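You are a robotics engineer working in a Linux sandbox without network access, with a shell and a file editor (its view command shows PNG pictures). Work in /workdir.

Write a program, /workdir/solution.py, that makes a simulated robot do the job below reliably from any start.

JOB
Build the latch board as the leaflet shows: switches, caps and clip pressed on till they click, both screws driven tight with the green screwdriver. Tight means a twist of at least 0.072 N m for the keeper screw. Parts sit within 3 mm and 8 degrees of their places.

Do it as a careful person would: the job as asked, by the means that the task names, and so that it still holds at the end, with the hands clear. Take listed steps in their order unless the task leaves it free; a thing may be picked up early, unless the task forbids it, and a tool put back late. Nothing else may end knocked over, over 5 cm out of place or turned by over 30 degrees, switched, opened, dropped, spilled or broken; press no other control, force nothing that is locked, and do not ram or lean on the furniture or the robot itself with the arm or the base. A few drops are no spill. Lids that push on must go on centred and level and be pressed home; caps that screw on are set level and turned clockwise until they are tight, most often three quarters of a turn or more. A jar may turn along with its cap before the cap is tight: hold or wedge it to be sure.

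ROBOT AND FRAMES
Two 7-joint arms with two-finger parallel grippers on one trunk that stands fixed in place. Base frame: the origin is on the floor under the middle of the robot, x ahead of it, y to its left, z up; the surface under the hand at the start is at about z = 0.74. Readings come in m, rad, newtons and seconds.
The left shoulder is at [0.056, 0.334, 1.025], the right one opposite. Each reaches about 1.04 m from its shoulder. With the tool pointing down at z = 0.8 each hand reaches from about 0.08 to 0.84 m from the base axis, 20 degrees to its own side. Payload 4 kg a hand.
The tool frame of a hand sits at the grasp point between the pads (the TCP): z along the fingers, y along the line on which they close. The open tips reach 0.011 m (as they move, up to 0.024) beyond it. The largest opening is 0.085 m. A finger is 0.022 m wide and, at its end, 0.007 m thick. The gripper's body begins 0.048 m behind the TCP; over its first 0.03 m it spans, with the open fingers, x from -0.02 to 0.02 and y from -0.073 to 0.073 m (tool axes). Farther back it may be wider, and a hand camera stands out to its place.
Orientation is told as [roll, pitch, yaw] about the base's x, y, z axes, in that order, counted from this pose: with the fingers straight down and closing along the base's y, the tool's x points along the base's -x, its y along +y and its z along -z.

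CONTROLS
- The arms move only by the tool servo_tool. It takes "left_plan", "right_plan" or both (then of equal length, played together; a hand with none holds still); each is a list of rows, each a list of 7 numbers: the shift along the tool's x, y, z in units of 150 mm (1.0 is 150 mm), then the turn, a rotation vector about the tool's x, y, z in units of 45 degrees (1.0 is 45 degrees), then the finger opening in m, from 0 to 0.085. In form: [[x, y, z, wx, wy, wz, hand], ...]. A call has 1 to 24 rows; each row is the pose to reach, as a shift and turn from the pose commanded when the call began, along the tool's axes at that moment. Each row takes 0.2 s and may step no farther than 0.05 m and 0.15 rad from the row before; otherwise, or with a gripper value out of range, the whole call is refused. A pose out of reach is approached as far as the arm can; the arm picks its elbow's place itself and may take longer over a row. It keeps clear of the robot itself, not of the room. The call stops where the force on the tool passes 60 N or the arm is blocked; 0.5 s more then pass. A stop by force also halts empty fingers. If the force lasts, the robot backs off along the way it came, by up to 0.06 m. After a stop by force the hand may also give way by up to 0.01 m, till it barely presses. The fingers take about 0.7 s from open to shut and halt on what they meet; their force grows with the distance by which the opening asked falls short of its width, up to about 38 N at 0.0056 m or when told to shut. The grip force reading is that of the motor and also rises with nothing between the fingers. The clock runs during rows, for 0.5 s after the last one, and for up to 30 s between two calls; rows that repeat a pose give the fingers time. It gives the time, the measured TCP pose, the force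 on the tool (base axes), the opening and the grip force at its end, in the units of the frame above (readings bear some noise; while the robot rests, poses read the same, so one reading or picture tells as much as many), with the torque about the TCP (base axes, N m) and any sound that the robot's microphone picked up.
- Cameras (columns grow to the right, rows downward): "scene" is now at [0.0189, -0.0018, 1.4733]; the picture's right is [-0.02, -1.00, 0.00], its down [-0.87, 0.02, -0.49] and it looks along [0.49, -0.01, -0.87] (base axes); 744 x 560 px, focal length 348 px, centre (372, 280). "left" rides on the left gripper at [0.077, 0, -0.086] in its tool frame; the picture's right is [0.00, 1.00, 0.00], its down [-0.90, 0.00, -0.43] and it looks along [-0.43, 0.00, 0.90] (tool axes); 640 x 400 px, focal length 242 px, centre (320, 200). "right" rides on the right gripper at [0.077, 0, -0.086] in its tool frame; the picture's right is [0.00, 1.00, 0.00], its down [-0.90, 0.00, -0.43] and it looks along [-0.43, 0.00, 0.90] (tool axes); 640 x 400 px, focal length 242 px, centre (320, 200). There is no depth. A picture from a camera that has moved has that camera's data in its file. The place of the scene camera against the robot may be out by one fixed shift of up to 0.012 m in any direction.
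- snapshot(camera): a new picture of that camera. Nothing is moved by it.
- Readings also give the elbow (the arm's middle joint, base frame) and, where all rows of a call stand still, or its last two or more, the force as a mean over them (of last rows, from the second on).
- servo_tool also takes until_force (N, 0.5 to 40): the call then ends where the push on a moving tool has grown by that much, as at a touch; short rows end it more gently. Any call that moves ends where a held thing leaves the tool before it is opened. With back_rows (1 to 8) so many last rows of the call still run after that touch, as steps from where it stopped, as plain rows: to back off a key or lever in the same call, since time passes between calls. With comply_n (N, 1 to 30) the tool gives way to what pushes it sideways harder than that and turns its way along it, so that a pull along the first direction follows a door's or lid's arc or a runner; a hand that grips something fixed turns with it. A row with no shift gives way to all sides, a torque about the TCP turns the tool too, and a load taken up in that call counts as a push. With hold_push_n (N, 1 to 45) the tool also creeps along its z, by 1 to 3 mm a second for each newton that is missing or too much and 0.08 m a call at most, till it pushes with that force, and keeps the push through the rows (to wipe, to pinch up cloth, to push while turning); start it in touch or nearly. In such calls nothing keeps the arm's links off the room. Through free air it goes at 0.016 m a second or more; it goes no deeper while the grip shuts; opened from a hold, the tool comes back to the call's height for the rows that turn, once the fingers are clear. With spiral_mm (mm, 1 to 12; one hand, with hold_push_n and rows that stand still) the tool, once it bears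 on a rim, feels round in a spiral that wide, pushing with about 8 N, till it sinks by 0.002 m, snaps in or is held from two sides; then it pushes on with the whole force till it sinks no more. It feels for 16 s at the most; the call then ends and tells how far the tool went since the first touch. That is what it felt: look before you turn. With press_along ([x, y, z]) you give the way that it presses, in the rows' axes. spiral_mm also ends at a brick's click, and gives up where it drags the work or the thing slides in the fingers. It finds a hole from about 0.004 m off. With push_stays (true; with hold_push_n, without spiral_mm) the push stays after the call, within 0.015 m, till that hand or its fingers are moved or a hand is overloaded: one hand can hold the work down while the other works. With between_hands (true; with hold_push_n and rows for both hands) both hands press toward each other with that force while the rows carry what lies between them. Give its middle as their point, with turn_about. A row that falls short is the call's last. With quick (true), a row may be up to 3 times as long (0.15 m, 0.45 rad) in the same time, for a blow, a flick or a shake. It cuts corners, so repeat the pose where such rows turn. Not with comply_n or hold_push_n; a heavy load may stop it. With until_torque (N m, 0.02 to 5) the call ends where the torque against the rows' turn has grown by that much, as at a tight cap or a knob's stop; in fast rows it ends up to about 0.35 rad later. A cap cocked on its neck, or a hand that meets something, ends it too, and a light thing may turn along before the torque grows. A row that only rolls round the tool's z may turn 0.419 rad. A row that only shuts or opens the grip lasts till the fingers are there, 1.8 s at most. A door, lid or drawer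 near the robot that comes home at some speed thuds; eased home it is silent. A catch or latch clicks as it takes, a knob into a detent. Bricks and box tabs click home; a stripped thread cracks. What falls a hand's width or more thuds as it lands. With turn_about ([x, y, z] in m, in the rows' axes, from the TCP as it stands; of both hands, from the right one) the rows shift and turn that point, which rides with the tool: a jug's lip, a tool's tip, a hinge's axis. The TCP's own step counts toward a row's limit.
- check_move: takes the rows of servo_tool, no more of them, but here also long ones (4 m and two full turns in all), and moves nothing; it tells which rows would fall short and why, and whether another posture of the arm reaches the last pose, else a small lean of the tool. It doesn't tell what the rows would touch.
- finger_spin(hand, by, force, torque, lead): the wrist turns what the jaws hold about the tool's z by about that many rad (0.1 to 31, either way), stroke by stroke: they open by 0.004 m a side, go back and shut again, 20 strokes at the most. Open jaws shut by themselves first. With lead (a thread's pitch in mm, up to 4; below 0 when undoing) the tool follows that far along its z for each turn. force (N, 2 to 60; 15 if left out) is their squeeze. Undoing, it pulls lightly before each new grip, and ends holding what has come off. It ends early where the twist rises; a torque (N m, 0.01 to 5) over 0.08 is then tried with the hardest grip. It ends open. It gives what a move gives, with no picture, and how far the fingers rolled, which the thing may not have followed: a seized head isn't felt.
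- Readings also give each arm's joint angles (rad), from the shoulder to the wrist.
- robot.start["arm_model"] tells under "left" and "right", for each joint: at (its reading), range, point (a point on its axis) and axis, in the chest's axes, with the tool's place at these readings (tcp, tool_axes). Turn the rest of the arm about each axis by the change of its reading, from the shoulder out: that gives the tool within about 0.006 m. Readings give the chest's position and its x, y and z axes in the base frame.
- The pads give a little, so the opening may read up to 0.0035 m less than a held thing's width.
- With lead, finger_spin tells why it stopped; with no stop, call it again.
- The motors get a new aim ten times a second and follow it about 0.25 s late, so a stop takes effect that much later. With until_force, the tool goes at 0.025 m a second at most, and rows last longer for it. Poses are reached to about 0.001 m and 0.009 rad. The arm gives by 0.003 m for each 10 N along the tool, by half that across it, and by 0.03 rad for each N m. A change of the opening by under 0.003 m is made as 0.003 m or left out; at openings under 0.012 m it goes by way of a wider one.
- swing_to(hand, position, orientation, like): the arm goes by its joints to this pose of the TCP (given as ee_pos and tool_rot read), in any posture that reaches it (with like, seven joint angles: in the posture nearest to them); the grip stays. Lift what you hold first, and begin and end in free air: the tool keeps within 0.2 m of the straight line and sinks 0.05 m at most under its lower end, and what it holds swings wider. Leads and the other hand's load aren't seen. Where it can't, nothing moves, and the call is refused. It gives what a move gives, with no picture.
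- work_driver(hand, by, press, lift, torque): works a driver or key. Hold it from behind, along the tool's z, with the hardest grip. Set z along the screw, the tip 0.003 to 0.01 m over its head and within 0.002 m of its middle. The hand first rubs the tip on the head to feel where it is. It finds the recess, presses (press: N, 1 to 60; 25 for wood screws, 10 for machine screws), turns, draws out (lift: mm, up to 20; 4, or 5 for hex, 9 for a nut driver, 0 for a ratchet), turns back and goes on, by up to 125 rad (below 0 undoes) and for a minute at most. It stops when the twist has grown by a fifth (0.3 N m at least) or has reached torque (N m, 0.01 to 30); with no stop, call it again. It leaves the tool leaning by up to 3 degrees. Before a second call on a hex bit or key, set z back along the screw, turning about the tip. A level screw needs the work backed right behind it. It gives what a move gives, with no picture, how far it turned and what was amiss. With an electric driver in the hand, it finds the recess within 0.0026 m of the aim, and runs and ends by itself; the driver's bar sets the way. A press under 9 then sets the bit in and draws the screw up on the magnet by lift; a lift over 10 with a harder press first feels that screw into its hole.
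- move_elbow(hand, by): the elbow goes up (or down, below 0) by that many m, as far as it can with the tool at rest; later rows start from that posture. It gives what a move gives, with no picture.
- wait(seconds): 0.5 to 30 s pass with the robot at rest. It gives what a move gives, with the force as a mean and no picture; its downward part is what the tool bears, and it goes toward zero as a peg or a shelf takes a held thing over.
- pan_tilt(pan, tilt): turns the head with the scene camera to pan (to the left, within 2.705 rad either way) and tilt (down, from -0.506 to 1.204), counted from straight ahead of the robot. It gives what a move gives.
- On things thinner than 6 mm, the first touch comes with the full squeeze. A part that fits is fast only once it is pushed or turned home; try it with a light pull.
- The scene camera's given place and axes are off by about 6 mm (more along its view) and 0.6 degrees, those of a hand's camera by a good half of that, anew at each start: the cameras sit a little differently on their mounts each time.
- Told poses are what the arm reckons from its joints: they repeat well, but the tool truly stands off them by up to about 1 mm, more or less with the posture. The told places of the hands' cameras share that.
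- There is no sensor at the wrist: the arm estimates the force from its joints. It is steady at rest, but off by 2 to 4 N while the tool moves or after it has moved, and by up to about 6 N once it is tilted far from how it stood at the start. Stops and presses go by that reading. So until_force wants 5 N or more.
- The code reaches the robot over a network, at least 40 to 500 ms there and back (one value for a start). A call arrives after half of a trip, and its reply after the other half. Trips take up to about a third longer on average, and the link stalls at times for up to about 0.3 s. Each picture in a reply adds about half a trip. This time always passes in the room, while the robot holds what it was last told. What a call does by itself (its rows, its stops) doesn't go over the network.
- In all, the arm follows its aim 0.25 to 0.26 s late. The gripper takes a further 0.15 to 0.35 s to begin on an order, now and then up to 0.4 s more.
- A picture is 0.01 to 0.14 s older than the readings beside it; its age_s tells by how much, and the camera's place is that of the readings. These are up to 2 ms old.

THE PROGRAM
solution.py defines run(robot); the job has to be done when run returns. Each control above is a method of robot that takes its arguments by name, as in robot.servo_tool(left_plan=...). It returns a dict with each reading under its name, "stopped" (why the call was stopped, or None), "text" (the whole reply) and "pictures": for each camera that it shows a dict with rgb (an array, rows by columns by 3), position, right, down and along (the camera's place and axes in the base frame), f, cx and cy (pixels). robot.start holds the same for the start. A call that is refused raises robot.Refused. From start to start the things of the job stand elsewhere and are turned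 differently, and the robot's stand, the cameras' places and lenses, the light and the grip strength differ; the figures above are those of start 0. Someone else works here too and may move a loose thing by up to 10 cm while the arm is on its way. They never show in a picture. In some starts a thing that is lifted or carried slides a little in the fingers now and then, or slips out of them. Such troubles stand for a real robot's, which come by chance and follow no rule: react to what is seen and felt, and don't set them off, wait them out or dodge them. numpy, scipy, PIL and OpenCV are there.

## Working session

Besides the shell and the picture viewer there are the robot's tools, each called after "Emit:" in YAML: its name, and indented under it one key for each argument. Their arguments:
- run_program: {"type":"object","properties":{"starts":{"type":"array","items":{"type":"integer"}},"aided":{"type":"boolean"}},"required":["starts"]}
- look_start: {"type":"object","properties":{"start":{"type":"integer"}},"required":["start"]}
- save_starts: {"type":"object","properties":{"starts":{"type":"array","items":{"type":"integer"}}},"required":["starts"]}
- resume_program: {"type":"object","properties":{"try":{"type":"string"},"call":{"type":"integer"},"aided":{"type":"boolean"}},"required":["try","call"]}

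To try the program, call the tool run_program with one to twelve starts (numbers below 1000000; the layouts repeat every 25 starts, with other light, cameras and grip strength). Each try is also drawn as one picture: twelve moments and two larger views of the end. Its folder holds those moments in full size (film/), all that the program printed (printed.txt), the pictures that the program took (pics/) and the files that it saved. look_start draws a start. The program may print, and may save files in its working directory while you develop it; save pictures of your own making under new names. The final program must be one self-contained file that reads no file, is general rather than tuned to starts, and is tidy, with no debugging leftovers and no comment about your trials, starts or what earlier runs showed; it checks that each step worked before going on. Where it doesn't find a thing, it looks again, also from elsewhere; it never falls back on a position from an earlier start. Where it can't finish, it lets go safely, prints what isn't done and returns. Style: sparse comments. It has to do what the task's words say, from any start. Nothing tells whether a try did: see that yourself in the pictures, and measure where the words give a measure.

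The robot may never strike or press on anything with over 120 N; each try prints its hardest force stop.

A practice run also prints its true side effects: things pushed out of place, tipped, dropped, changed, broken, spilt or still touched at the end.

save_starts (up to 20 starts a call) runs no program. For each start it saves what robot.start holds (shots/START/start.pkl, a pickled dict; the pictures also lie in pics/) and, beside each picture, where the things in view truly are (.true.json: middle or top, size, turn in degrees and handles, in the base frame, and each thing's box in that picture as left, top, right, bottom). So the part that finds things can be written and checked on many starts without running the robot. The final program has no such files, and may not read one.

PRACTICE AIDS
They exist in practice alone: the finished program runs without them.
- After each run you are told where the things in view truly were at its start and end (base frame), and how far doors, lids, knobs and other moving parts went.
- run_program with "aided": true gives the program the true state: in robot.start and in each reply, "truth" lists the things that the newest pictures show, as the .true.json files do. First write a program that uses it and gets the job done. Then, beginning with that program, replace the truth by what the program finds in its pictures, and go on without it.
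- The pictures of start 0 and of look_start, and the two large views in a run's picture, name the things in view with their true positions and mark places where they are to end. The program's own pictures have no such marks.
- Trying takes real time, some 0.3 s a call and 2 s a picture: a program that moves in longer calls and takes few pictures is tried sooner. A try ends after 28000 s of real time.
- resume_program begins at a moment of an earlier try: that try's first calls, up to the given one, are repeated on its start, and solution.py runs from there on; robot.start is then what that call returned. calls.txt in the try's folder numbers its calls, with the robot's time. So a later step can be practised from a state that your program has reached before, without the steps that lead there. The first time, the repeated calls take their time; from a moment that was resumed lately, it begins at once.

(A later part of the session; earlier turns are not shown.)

View /tmp/a.png

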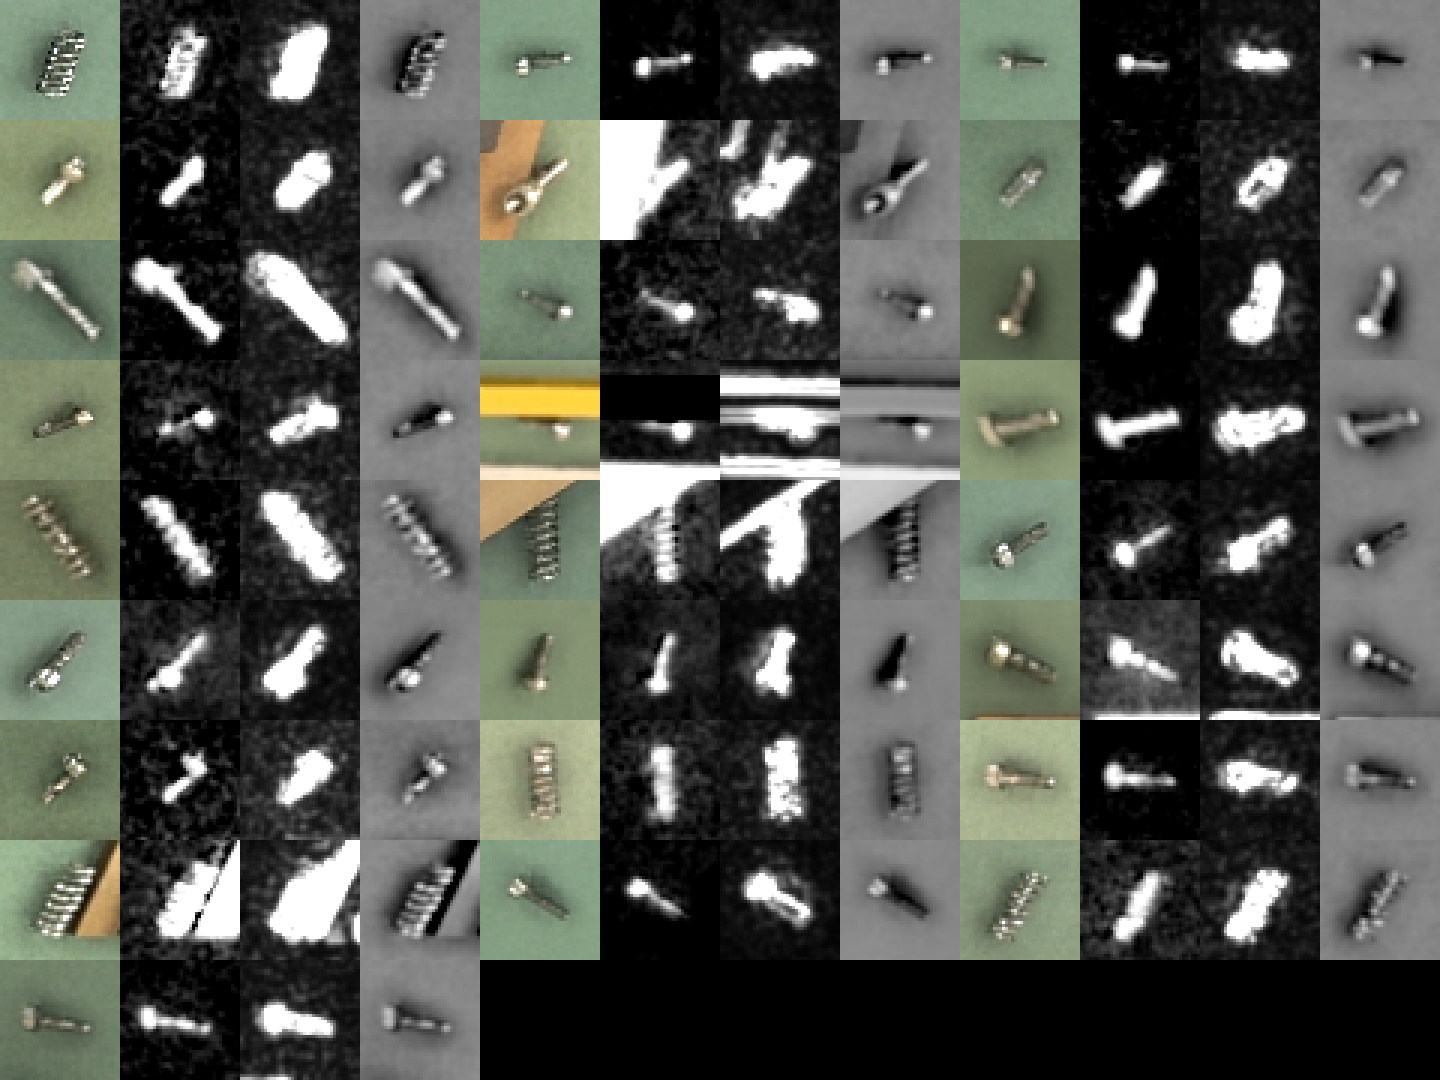

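```bash
cd /workdir; ls src dev runs; cat src/00_head.py src/10_shapes.py src/20_fit.py
```

```text
dev:
base0.py
build.py
dimfit.py
e1.py
e2.py
e3.py
fit_all.py
fit_board.py
fit_driver.py
fit_fing.py
fit_parts.py
he.py
lib.py
mont.py
rectparts.py
s1.py
showlog.py
sv.py
t_see.py
top.py
x0.py
x1.py
x10.py
x2.py
x3.py
x4.py
x5.py
x6.py
x7.py
x8.py
x9.py

runs:
002_start0
003_start0
004_start0
005_start0
006_start0
007_start0
008_start0
009_start0
010_start0
011_start0
012_start0
013_start0
014_start0
015_start0
016_start0
017_start0
018_start25
018_start26
018_start27
018_start28
018_start29
018_start30
018_start31
018_start32
018_start33
018_start34
018_start35
018_start36

src:
00_head.py
10_shapes.py
20_fit.py
30_models.py
40_arm.py
50_kinds.py
55_seeing.py
60_bench.py
"""Builds the latch board: finds the parts, seats them in the leaflet's order and drives the two screws."""
import functools
import itertools

import cv2
import numpy as np
from scipy import ndimage
from scipy.spatial.transform import Rotation

MM = 0.001
DEG = np.pi / 180
EX, EY, EZ = np.eye(3)


# ---------------------------------------------------------------- poses (4 x 4 matrices)

def pose(p=(0, 0, 0), R=None):
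    T = np.eye(4)
    T[:3, 3] = p
    if R is not None:
        T[:3, :3] = R
    return T


def rot(vector):
    return Rotation.from_rotvec(np.asarray(vector, float)).as_matrix()


def rotvec(R):
    return Rotation.from_matrix(R[:3, :3]).as_rotvec()


def turn(axis, angle):
    return pose(R=rot(np.asarray(axis, float) * angle))


def inv(T):
    return pose(-T[:3, :3].T @ T[:3, 3], T[:3, :3].T)


def apply(T, points):
    return np.asarray(points) @ T[:3, :3].T + T[:3, 3]


def shifted(T, d):
    return pose(T[:3, 3] + d, T[:3, :3])


def unit(v):
    v = np.asarray(v, float)
    return v / np.maximum(np.linalg.norm(v, axis=-1, keepdims=True), 1e-12)


def wrap(angle):
    return (angle + np.pi) % (2 * np.pi) - np.pi


def dist(a, b):
    return float(np.linalg.norm(np.asarray(a) - b))


# ---------------------------------------------------------------- shapes (given in mm)

class Solid:
    """A convex body made of stacked rings of corners."""

    def __init__(self, rings, edges=True):
        self.rings = np.asarray(rings, float) * MM
        self.drawn = edges
        self.corners = self.rings.reshape(-1, 3)
        a, b = self.rings[:-1], self.rings[1:]
        self.sides = unit(np.cross(np.roll(b, -1, 1) - a, b - np.roll(a, -1, 1)))
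        self.axis = unit(np.cross(self.rings[0, 1] - self.rings[0, 0], self.rings[0, 2] - self.rings[0, 1]))
        self.normals = np.vstack([self.sides.reshape(-1, 3), -self.axis, self.axis])
        self.offsets = (self.corners @ self.normals.T).max(0)

    def moved(self, T):
        return Solid(apply(T, self.rings) / MM, self.drawn)

    def depth(self, points):
        return (self.offsets - points @ self.normals.T).min(-1)

    def hides(self, eye, points):
        if np.linalg.norm(np.cross(unit(points - eye), self.corners.mean(0) - eye), axis=1).min() > \
                np.linalg.norm(np.ptp(self.corners, axis=0)):
            return np.zeros(len(points), bool)
        rate = (points - eye) @ self.normals.T
        rate[np.abs(rate) < 1e-12] = 1e-12
        t = (self.offsets - self.normals @ eye) / rate
        return np.maximum(np.where(rate < 0, t, 0).max(1), 0) < np.minimum(np.where(rate > 0, t, 1).min(1), 1)

    def edges(self):
        k, n = self.rings.shape[:2]
        for i, j in itertools.product(range(k), range(n)):
            yield (self.rings[i, j], self.rings[i, (j + 1) % n],
                   self.sides[i - 1, j] if i else -self.axis, self.sides[i, j] if i < k - 1 else self.axis)
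            if i < k - 1:
                yield self.rings[i, j], self.rings[i + 1, j], self.sides[i, j - 1], self.sides[i, j]


def oval(x, y, r, n=24):
    a = 2 * np.pi * (np.arange(n) + 0.5) / n
    return np.c_[x + r * np.cos(a), y + r * np.sin(a)]


def rect(x0, x1, y0, y1, r=0):
    corners = [(x1 - r, y1 - r), (x0 + r, y1 - r), (x0 + r, y0 + r), (x1 - r, y0 + r)]
    if not r:
        return np.array(corners, float)
    return np.array([(x + r * np.cos(a), y + r * np.sin(a)) for k, (x, y) in enumerate(corners)
                     for a in (k + np.arange(4) / 3) * np.pi / 2])


def level(outline, z):
    return np.c_[outline, np.full(len(outline), z)]


def prism(outline, z0, z1, edges=True):
    return Solid([level(outline, z0), level(outline, z1)], edges)


def box(x0, x1, y0, y1, z0, z1, edges=True):
    return prism(rect(x0, x1, y0, y1), z0, z1, edges)


def lathe(profile, x=0, y=0, n=24):
    return Solid([level(oval(x, y, r, n), z) for z, r in profile])


def spread(a, b, gap):
    n = max(1, int(round(dist(a, b) / gap)))
    return a + np.outer((np.arange(n) + 0.5) / n, b - a), np.tile(unit(b - a), (n, 1))


class Shape:
    """Solids, plus marks: (loop, facing) for the rims of holes and for printed lines."""

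    def __init__(self, solids, marks=(), gap=1.0):
        self.solids = solids
        self.corners = np.vstack([s.corners for s in solids])
        self.ends = np.cumsum([len(s.corners) for s in solids[:-1]], dtype=int)
        rows = []
        for solid in (s for s in solids if s.drawn):
            for a, b, n1, n2 in solid.edges():
                if n1 @ n2 < 0.9999:
                    p, t = spread(a, b, gap * MM)
                    rows.append(np.hstack([p, t, np.tile([*n1, *n2, solids.index(solid)], (len(p), 1))]))
        rows = np.vstack(rows)
        p, n1, n2 = rows[:, :3], rows[:, 6:9], rows[:, 9:12]
        sharp = np.sum(n1 * n2, 1) < 0.75
        buried = 0
        for step in (n1 + n2, n1 - n2, n2 - n1):
            probe = p + 0.15 * MM * unit(np.where(sharp[:, None], step, n1 + n2))
            buried = buried + np.any([(s.depth(probe) > 0) & (rows[:, 12] != k) for k, s in enumerate(solids)], 0)
        rows = np.c_[rows[:, :12], sharp][buried % 2 == 0]
        lines = [rows]
        for loop, facing in marks:
            for a, b in zip(loop * MM, np.roll(loop, -1, 0) * MM):
                p, t = spread(a, b, gap * MM)
                lines.append(np.hstack([p, t, np.tile([*facing, *facing, 1], (len(p), 1))]))
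        rows = np.vstack(lines)
        self.points, self.along, self.n1, self.n2 = (rows[:, k:k + 3] for k in (0, 3, 6, 9))
        self.sharp = rows[:, 12] > 0

    def only(self, keep):
        for name in ("points", "along", "n1", "n2", "sharp"):
            setattr(self, name, getattr(self, name)[keep])
        return self

    def depth(self, points):
        return np.max([s.depth(points) for s in self.solids], 0)

    def hides(self, eye, points):
        points = points + 0.25 * MM * unit(eye - points)
        return np.any([s.hides(eye, points) for s in self.solids], 0)

    def outline(self, eye):
        """Indices of the edge points that show from this place."""
        view = unit(eye - self.points)
        f1, f2 = np.sum(view * self.n1, 1), np.sum(view * self.n2, 1)
        index = np.flatnonzero(((f1 > 0) != (f2 > 0)) | (self.sharp & (np.minimum(f1, f2) > 0)))
        lifted = self.points[index] + 0.05 * MM * unit(self.n1[index] + self.n2[index])
        return index[~self.hides(eye, lifted)] if len(index) else index


class Lines:
    """Edges that always show."""

    def __init__(self, lines):
        self.points, self.along = (np.vstack(k) for k in zip(*(spread(a * MM, b * MM, 0.5 * MM) for a, b in lines)))
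        self.corners = self.points

    def outline(self, eye):
        return np.arange(len(self.points))


# ---------------------------------------------------------------- pictures and model fitting

class View:
    """A picture with its camera's pose. `blind` masks the pixels that the robot covers."""

    def __init__(self, picture, T=None):
        axes = np.array([picture[k] for k in ("right", "down", "along")], float).T
        self.T = pose(picture["position"], Rotation.from_matrix(axes).as_matrix()) if T is None else T
        self.f, self.centre = picture["f"], np.array([picture["cx"], picture["cy"]]) - 0.5
        self.rgb = np.asarray(picture["rgb"], np.float32)[..., :3]
        self.blind = np.zeros(self.rgb.shape[:2], np.uint8)
        smooth = cv2.GaussianBlur(self.rgb, (0, 0), 0.6)
        self.slopes = [cv2.Sobel(smooth, -1, *d, ksize=3, scale=1 / 8) for d in ((1, 0), (0, 1))]
        self.grain = max(float(np.median(np.linalg.norm(self.slopes[0], axis=2))), 0.3)

    @property
    def eye(self):
        return self.T[:3, 3]

    def pixels(self, points):
        local = apply(inv(self.T), points)
        return local[..., :2] / np.maximum(local[..., 2:], 0.005) * self.f + self.centre

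    def ground(self, uv, z):
        uv = np.asarray(uv, float)
        rays = np.concatenate([(uv - self.centre) / self.f, np.ones_like(uv[..., :1])], -1) @ self.T[:3, :3].T
        return self.eye + rays * (z - self.eye[2]) / np.minimum(rays[..., 2:], -1e-3)

    def shows(self, uv):
        h, w = self.blind.shape
        u, v = np.rint(np.clip(uv[..., 0], 0, w - 1)).astype(int), np.rint(np.clip(uv[..., 1], 0, h - 1)).astype(int)
        return (u > 1) & (u < w - 2) & (v > 1) & (v < h - 2) & (self.blind[v, u] == 0)

    def paint(self, solid, T, canvas):
        uv = np.clip(self.pixels(apply(T, solid.corners)), -4000, 4000)
        cv2.fillConvexPoly(canvas, cv2.convexHull(np.rint(uv * 16).astype(np.int32)), 1, cv2.LINE_8, 4)

    def cover(self, shape, T):
        """The shape's silhouette."""
        canvas = np.zeros(self.blind.shape, np.uint8)
        for solid in shape.solids:
            self.paint(solid, T, canvas)
        return canvas

    def edge_near(self, uv, normal, reach):
        """How far along each normal the nearest clear edge lies, and how clear it is (0 to 1)."""
        steps = np.arange(-reach - 0.5, reach + 0.75, 0.5)
        at = (uv[:, None] + steps[:, None] * normal[:, None]).astype(np.float32)
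        gx, gy = (cv2.remap(s, at[..., 0], at[..., 1], cv2.INTER_LINEAR) for s in self.slopes)
        nx, ny = normal[:, 0, None, None], normal[:, 1, None, None]
        across, aslant = np.linalg.norm(gx * nx + gy * ny, axis=2), np.linalg.norm(gx * ny - gy * nx, axis=2)
        left, mid, right = across[:, :-2], across[:, 1:-1], across[:, 2:]
        clear = np.clip(mid - aslant[:, 1:-1] - 1.5 * self.grain, 0, None)
        clear = clear / (clear + 4 * self.grain) * ((mid >= left) & (mid > right))
        k = np.arange(len(uv)), np.argmax(clear * np.exp(-0.5 * (steps[1:-1] / reach) ** 2), 1)
        fine = 0.25 * (right[k] - left[k]) / np.maximum(2 * mid[k] - left[k] - right[k], 1e-6)
        return steps[1:-1][k[1]] + np.clip(fine, -0.5, 0.5), clear[k]


def visible_edges(shape, T, view, others=()):
    index = shape.outline(apply(inv(T), view.eye))
    points = apply(T, shape.points[index])
    keep = view.shows(view.pixels(points))
    for other, where in others:
        if keep.any():
            keep[keep] = ~other.hides(apply(inv(where), view.eye), apply(inv(where), points[keep]))
    return index[keep]


def edge_terms(shape, T, view, index, reach):
    """Misfit (px) and weight of each edge point, and how a shift of the point changes the misfit."""
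    points = apply(T, shape.points[index])
    uv = view.pixels(points)
    way = view.pixels(points + 0.1 * MM * shape.along[index] @ T[:3, :3].T) - uv
    normal = unit(way[:, ::-1] * [1, -1])
    offset, clear = view.edge_near(uv, normal, reach)
    depth = (points - view.eye) @ view.T[:3, 2]
    pull = np.c_[normal * view.f, -np.sum(normal * (uv - view.centre), 1)] / depth[:, None] @ view.T[:3, :3].T
    return points, offset, clear, pull, np.minimum(np.linalg.norm(way, axis=1) * 10, 2)


def fit(shape, T, views, slack, axes=np.eye(3), others=(), reaches=(6, 4, 3, 2, 1.5, 1.5), about=None):
    """Moves a shape (or one shape for each view) till its edges lie on those in the views.

    slack: how far it may go along (m) and turn about (rad) the given axes. Returns the pose and the
    share of its edges that were found.
    """
    start, state, found = T, np.zeros(6), 0.0
    shapes = shape if isinstance(shape, list) else [shape] * len(views)
    about = apply(T, shapes[0].corners.mean(0)) if about is None else about
    for k, reach in enumerate(reaches):
        if k % 2 == 0:
            shown = [visible_edges(s, T, view, others) for s, view in zip(shapes, views)]
        terms = [edge_terms(s, T, view, index, reach) for s, view, index in zip(shapes, views, shown) if len(index)]
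        if not terms:
            return start, 0.0
        points, offset, clear, pull, length = (np.concatenate(t) for t in zip(*terms))
        J = np.c_[pull @ axes, np.cross(points - about, pull) @ axes] * slack
        step = np.zeros(6)
        for _ in range(4):
            weight = clear * length / (1 + ((offset - J @ step) / (0.3 * reach)) ** 2) ** 2
            step = np.linalg.solve((J.T * weight) @ J + np.eye(6), (J.T * weight) @ offset - state)
        state += step
        shift, spin = axes @ (state * slack)[:3], axes @ (state * slack)[3:]
        T = pose(about + shift, rot(spin)) @ pose(-about) @ start
        found = float(np.average(clear * np.exp(-0.5 * ((offset - J @ step) / 0.7) ** 2), weights=length))
    return T, found


def slack(shift, turn_deg):
    return np.r_[np.broadcast_to(shift, 3) * MM, np.broadcast_to(turn_deg, 3) * DEG]
```

```bash
cd /workdir; cat src/30_models.py src/40_arm.py
```

```text
# ---------------------------------------------------------------- the things of the job

def at(x, y, z=0, yaw=0):
    return pose(np.array([x, y, z]) * MM, rot(EZ * yaw * DEG))


def hole(x, y, r, z):
    return level(oval(x, y, r, 16), z), EZ


def board_shape():
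    solids = [prism(rect(-104, 104, -46, 50, 4), -4, 0), box(69, 75, -3, 3, 0, 5)]
    marks = []
    for x in (-58, 0, 58):
        solids += [prism(oval(x + s * 11.1, 30 - s * 5.15, 1.25, 16), 0, 6.6) for s in (-1, 1)]
        marks += [(level(rect(x - 16.5 - w, x + 16.5 + w, 19.5 - w, 40.5 + w, 1.5 + w), 0.01), EZ) for w in (-0.7, 0.7)]
    for x in (-94, 94):
        solids.append(prism(oval(x, 30, 6.85), 0, 11))
        marks.append(hole(x, 30, 2.74, 11))
    solids += [prism(oval(x, y, 3), 0, 15) for x, y in POSTS]
    solids += [prism(oval(x, y, 1.4, 16), 0, 4.5) for x in (-53, 7) for y in (-5.8, 5.8)]
    solids += [box(69.2, 98.8, y, y + 3.1, 0, 4) for y in (-38.5, -24.6)]
    solids += [box(x, x + 3.1, -35.4, -24.6, 0, 4) for x in (69.2, 95.7)]
    shape = Shape(solids, marks)
    return shape.only((shape.points[:, 1] < 45 * MM) & (shape.points[:, 2] > -MM))


def slide_shape():
    solids = [prism(rect(-66, 66, -8, 8, 2), 0, 9)]
    for x in (-58.6, 51.7):
        barb = np.array([(3.3, -26), (11.3, -19.8), (11.3, -18.3), (3.3, -18.3)]) + [x, 0]
        solids += [box(x - 3.3, x + 3.3, -26, -8, 0, 9), prism(barb, 0, 9)]
    return Shape(solids, [(level(rect(x - 4.1, x + 4.1, -3.3, 3.3), 9), EZ) for x in (-45, 35)])


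POSTS = [(-36, 0), (24, 0), (-45, -30), (35, -30)]
BOARD = board_shape()
FIXTURE = Shape([box(-129, 129, -61, 61, -10, -4)] + [
    box(*sorted((a * 90, a * 119)), *sorted((b * 35, b * 61)), -4, 3) for a in (-1, 1) for b in (-1, 1)], gap=3)
SWITCH = Shape([prism(rect(-14.6, 14.6, -8.6, 8.6, 1.5), 0, 10), box(-8.9, -6, -11.05, -8.6, 3.5, 6.5),
                box(14.6, 22.5, -4.4, -3.6, 2.8, 7.4), box(14.6, 22.5, 3.6, 4.4, 2.8, 7.4)],
               [hole(-11.1, 5.15, 1.4, 10), hole(11.1, -5.15, 1.4, 10)], 0.5)
LEVER = Shape([prism(oval(0, 0, 8, 32), 0, 8.8), box(-33, 0, -3.5, 3.5, 0, 8.8), box(-33, -26, 3.5, 16, 0, 8.8)],
              [hole(0, 0, 3.35, 8.8)], 0.5)
SLIDE = slide_shape()
CAP = Shape([lathe([(0, 7), (8.8, 7), (10, 5.8)], n=32)], gap=0.5)
CLIP = Shape([box(-7, 7, -7, 7, 0, 9), box(-7, 7, 3.8, 7, 9, 18), box(-7, 7, -7, -3.8, 9, 18)], gap=0.5)
SPRING = Shape([lathe([(-11, 4.9), (11, 4.9)]).moved(turn(EY, np.pi / 2))], gap=0.5)
BAR = Shape([prism(rect(-101, 101, -6.2, 6.2, 2.5), 0, 8)], [hole(-94, 0, 2.65, 8), hole(94, 0, 2.65, 8)])
SCREW = Shape([lathe([(-16, 1.9), (0, 1.9)], n=16), lathe([(0, 4), (3.2, 4), (4.2, 3)])], gap=0.4)
DRIVER = Shape([lathe(profile).moved(turn(EY, np.pi / 2)) for profile in (
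    [(-95.5, 4), (-92, 10.1), (-87, 14.6), (-80, 16.2), (-42, 16), (-28, 14.6), (-16, 12.2)],
    [(-16, 12.2), (0, 12.8), (6, 11.6), (9, 5.5)], [(9, 2.8), (103, 2.8), (108, 0.9)])])


# ---------------------------------------------------------------- the gripper (tool axes)

DOWN = np.diag([-1.0, 1.0, -1.0])
CAMERA = pose([0.0766, 0, -0.0861], rot(-0.4445 * EY) @ rot(np.pi / 2 * EZ))
WIDE = 0.085
PAD = 0.011


def tip_depth(opening):
    """How far the fingertips reach beyond the TCP."""
    return np.sqrt(0.0575 ** 2 - (opening / 2 - 0.0057) ** 2) - 0.033


@functools.lru_cache(None)
def gripper_shape(mm):
    y, z = mm / 2 + 0.14, tip_depth(mm * MM) / MM
    solids = [lathe([(-350, 46), (-143, 46)], n=12), lathe([(-143, 38), (-72, 38)], n=12),
              box(0, 78, -48, 48, -180, -143), box(55, 100, -23, 23, -120, -74), box(-20, 20, -32, 32, -72, -47)]
    for s in (-1, 1):
        for rings in ([(z - 37.5, 11, y, y + 6.5), (z, 11, y, y + 6.5)],
                      [(z - 38, 8, y + 5, y + 19), (z - 12, 7.5, y + 5, y + 14), (z - 3, 6, y + 5, y + 8)],
                      [(-72, 20, 5, y + 12), (z - 50, 19.5, y + 3, y + 19), (z - 38, 15, y + 5, y + 15)],
                      [(-74, 14, 30, 62 + y / 5), (z - 46, 13.5, y + 18, y + 35)]):
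            solids.append(Solid([level(rect(-x, x, *sorted((s * a, s * b))), h) for h, x, a, b in rings]))
    return Shape(solids, gap=3)


def gripper(opening):
    return gripper_shape(int(round(np.clip(opening, 0, WIDE) / MM)))


def pad_lines(opening):
    """The edges of the pads that the hand's camera sees."""
    y, z = opening / MM / 2 + 0.14, tip_depth(opening) / MM
    lines = [((8, 0, 0), (-8, 0, 0)), ((-11, 0, -5), (-11, 0, -36.5)), ((11, 0.6, -3.67), (11, 5.8, -3.67)),
             ((11, 6.42, -4), (11, 6.42, -12)), ((11, 1.4, -4), (11, 1.4, -36.5)), ((11, 2, -37.5), (11, 4.5, -37.5)),
             ((-11, 0.3, -37.5), (-11, 1.5, -37.5))]
    return Lines([(np.array(line) + [0, y, z]) * [1, s, 1] for line in lines for s in (-1, 1)])


def fit_mount(shots):
    """The camera's pose on the hand, from (view, pad lines) pairs taken in the tool's frame."""
    views, shapes = (list(k) for k in zip(*shots))
    eye, across = CAMERA[:3, 3], CAMERA[:3, :3]
    starts = [pose(across @ [a, b, 0] * MM) for a in (-4, 0, 4) for b in (-4, 0, 4)]
    rough = [fit(shapes, T, views, slack(3, 0.01), reaches=(6, 6, 4, 3, 2, 1.5), about=eye) for T in starts]
    T, found = fit(shapes, max(rough, key=lambda r: r[1])[0], views, slack(3, 0.15), reaches=(2, 1.5, 1.5), about=eye)
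    return inv(T) @ CAMERA, found


# ---------------------------------------------------------------- the arms

TABLE = 0.74
UPPER_ARM, FOREARM, HAND = 0.4208, 0.3143, 0.3105


class Trouble(Exception):
    """A step did not work."""


def facing(yaw, pitch=0.0):
    """Fingers down, then pitched toward the camera's side, then turned about the vertical."""
    return rot(EZ * yaw) @ rot(EY * pitch) @ DOWN


def angle_about(a, b, axis):
    return np.arctan2(np.sum(np.cross(a, b) * axis, -1), np.sum(a * b, -1))


def between(A, B, share):
    return pose(A[:3, 3] + share * (B[:3, 3] - A[:3, 3]), A[:3, :3] @ rot(share * rotvec(inv(A) @ B)))


def line(A, B, step=0.04, swing=0.13):
    n = int(np.ceil(max(dist(A[:3, 3], B[:3, 3]) / step, np.linalg.norm(rotvec(inv(A) @ B)) / swing, 1)))
    return [between(A, B, (k + 1) / n) for k in range(n)]


class Link:
    """The robot, with its newest readings."""

    def __init__(self, robot):
        self.robot, self.readings = robot, dict(robot.start)

    def call(self, control, **arguments):
        try:
            reply = getattr(self.robot, control)(**arguments)
        except self.robot.Refused as refusal:
            raise Trouble(f"{control} was refused: {refusal}")
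        self.readings.update(reply)
        return reply


class Arm:
    def __init__(self, link, name):
        self.link, self.name, self.side = link, name, 1 if name == "left" else -1
        joints = link.robot.start["arm_model"][name]["point"]
        self.shoulder = np.array(joints[1]) + link.robot.start["chest position"]
        self.mount = CAMERA
        self.grip = WIDE

    def reading(self, key):
        return np.array(self.link.readings[f"{self.name}_{key}"], float)

    @property
    def T(self):
        return pose(self.reading("ee_pos"), Rotation.from_euler("xyz", self.reading("tool_rot")).as_matrix() @ DOWN)

    @property
    def opening(self):
        return float(self.reading("opening"))

    def posture(self, T, swivel=20 * DEG):
        """Distance from shoulder to wrist, and the three wrist angles, with the elbow up and out."""
        z = T[..., :3, 2]
        span = T[..., :3, 3] - HAND * z - self.shoulder
        d, u = np.linalg.norm(span, axis=-1, keepdims=True), unit(span)
        up = unit(EZ - u * u[..., 2:])
        bulge = up * np.cos(swivel) + self.side * np.cross(up, u) * np.sin(swivel)
        part = np.clip((d * d + UPPER_ARM ** 2 - FOREARM ** 2) / (2 * d), 0, UPPER_ARM)
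        forearm = unit(span - u * part - bulge * np.sqrt(UPPER_ARM ** 2 - part ** 2))
        hinge = unit(np.cross(forearm, z))
        return (d[..., 0], angle_about(np.cross(bulge, u), hinge, forearm),
                np.arccos(np.clip(np.sum(forearm * z, -1), -1, 1)), angle_about(-hinge, T[..., :3, 1], z))

    def strain(self, T):
        """How awkward a pose is: 0 is easy, and from 1 on it counts as out of reach."""
        d, roll, bend, twist = self.posture(T)
        return np.max([(d - 0.68) / 0.042, (0.33 - d) / 0.05, (np.abs(roll) - 1.5) / 0.6, (0.55 - bend) / 0.25,
                       (bend - 1.6) / 0.3, (np.abs(twist) - 2.4) / 0.6, 0 * d], 0)

    def play(self, poses, grip=None, **options):
        """Runs through the poses. Rows count from the commanded pose, for which the measured one stands in."""
        self.grip = self.grip if grip is None else float(np.clip(grip, 0, WIDE))
        start, poses, reply = self.T, list(poses), None
        while poses:
            steps = [inv(start) @ T for T in poses[:24]]
            rows = [[*map(float, S[:3, 3] / 0.15), *map(float, rotvec(S) / (np.pi / 4)), self.grip] for S in steps]
            reply = self.link.call("servo_tool", **{f"{self.name}_plan": rows}, **options)
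            if reply["stopped"]:
                break
            start, poses = poses[:24][-1], poses[24:]
        return reply

    def through(self, *stops, grip=None, rest=0, step=0.04, **options):
        """Goes in straight lines from stop to stop."""
        poses = []
        for A, B in zip((self.T,) + stops, stops):
            poses += line(A, B, step) + [B]
        return self.play(poses[:-1] + poses[-1:] * rest, grip, **options)

    def route(self, start, goal, twist=None):
        """A straight way on which the hand rolls the way that the last joint allows."""
        za, zb = start[:3, 2], goal[:3, 2]
        tilt = unit(np.cross(za, zb)) * np.arccos(np.clip(za @ zb, -1, 1))
        roll = angle_about(rot(tilt) @ start[:3, 0], goal[:3, 0], zb)

        def way(roll, n):
            return [pose(start[:3, 3] + s * (goal[:3, 3] - start[:3, 3]), rot(s * tilt) @ start[:3, :3] @ rot(s * roll * EZ))
                    for s in np.arange(n + 1) / n]
        twists = np.unwrap(self.posture(np.array(way(roll, 30)))[3])
        twist = twists[0] if twist is None else twist
        roll -= 2 * np.pi * np.round((twists[-1] + twist + wrap(twists[0] - twist) - twists[0]) / (2 * np.pi))
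        n = max(dist(start[:3, 3], goal[:3, 3]) / 0.04, np.hypot(roll, np.linalg.norm(tilt)) / 0.14, 1)
        return way(roll, int(np.ceil(n)))[1:]

    def route_to(self, goal):
        return self.route(self.T, goal, self.side * self.reading("joint angles")[6])

    def miss(self, goal):
        T = self.T
        return dist(T[:3, 3], goal[:3, 3]), float(np.linalg.norm(rotvec(inv(T) @ goal)))

    def settle(self, goal, back, tolerance=0.2 * MM, swing=0.15 * DEG, tries=4):
        """Comes in from the same side again and again, so that the joints' friction cancels."""
        for _ in range(tries):
            off = self.T[:3, 3] - goal[:3, 3]
            if np.linalg.norm(np.cross(off, unit(back))) < tolerance and self.miss(goal)[1] < swing:
                break
            self.play([shifted(self.T, back), shifted(goal, back) @ turn(EZ, 1.5 * DEG), shifted(goal, back),
                       shifted(goal, back / 2), goal, goal, goal])

        return self.play([self.T] * 2, opening)

    def look(self):
        view = View(self.link.call("snapshot", camera=self.name)["pictures"][self.name], self.T @ self.mount)
        for solid in gripper(self.opening).solids[4:]:
            view.paint(solid, self.T, view.blind)
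        view.blind = cv2.dilate(view.blind, np.ones((3, 3), np.uint8))
        return view

    def calibrate(self):
        """Finds where the camera sits on the hand, from the pads at several openings."""
        shots = []
        for opening in (WIDE, 0.055, 0.03, 0.012):
            self.play([self.T] * 4, opening)
            picture = self.link.call("snapshot", camera=self.name)["pictures"][self.name]
            shots.append((View(picture, CAMERA), pad_lines(self.opening)))
        self.mount, found = fit_mount(shots)
        return found
```

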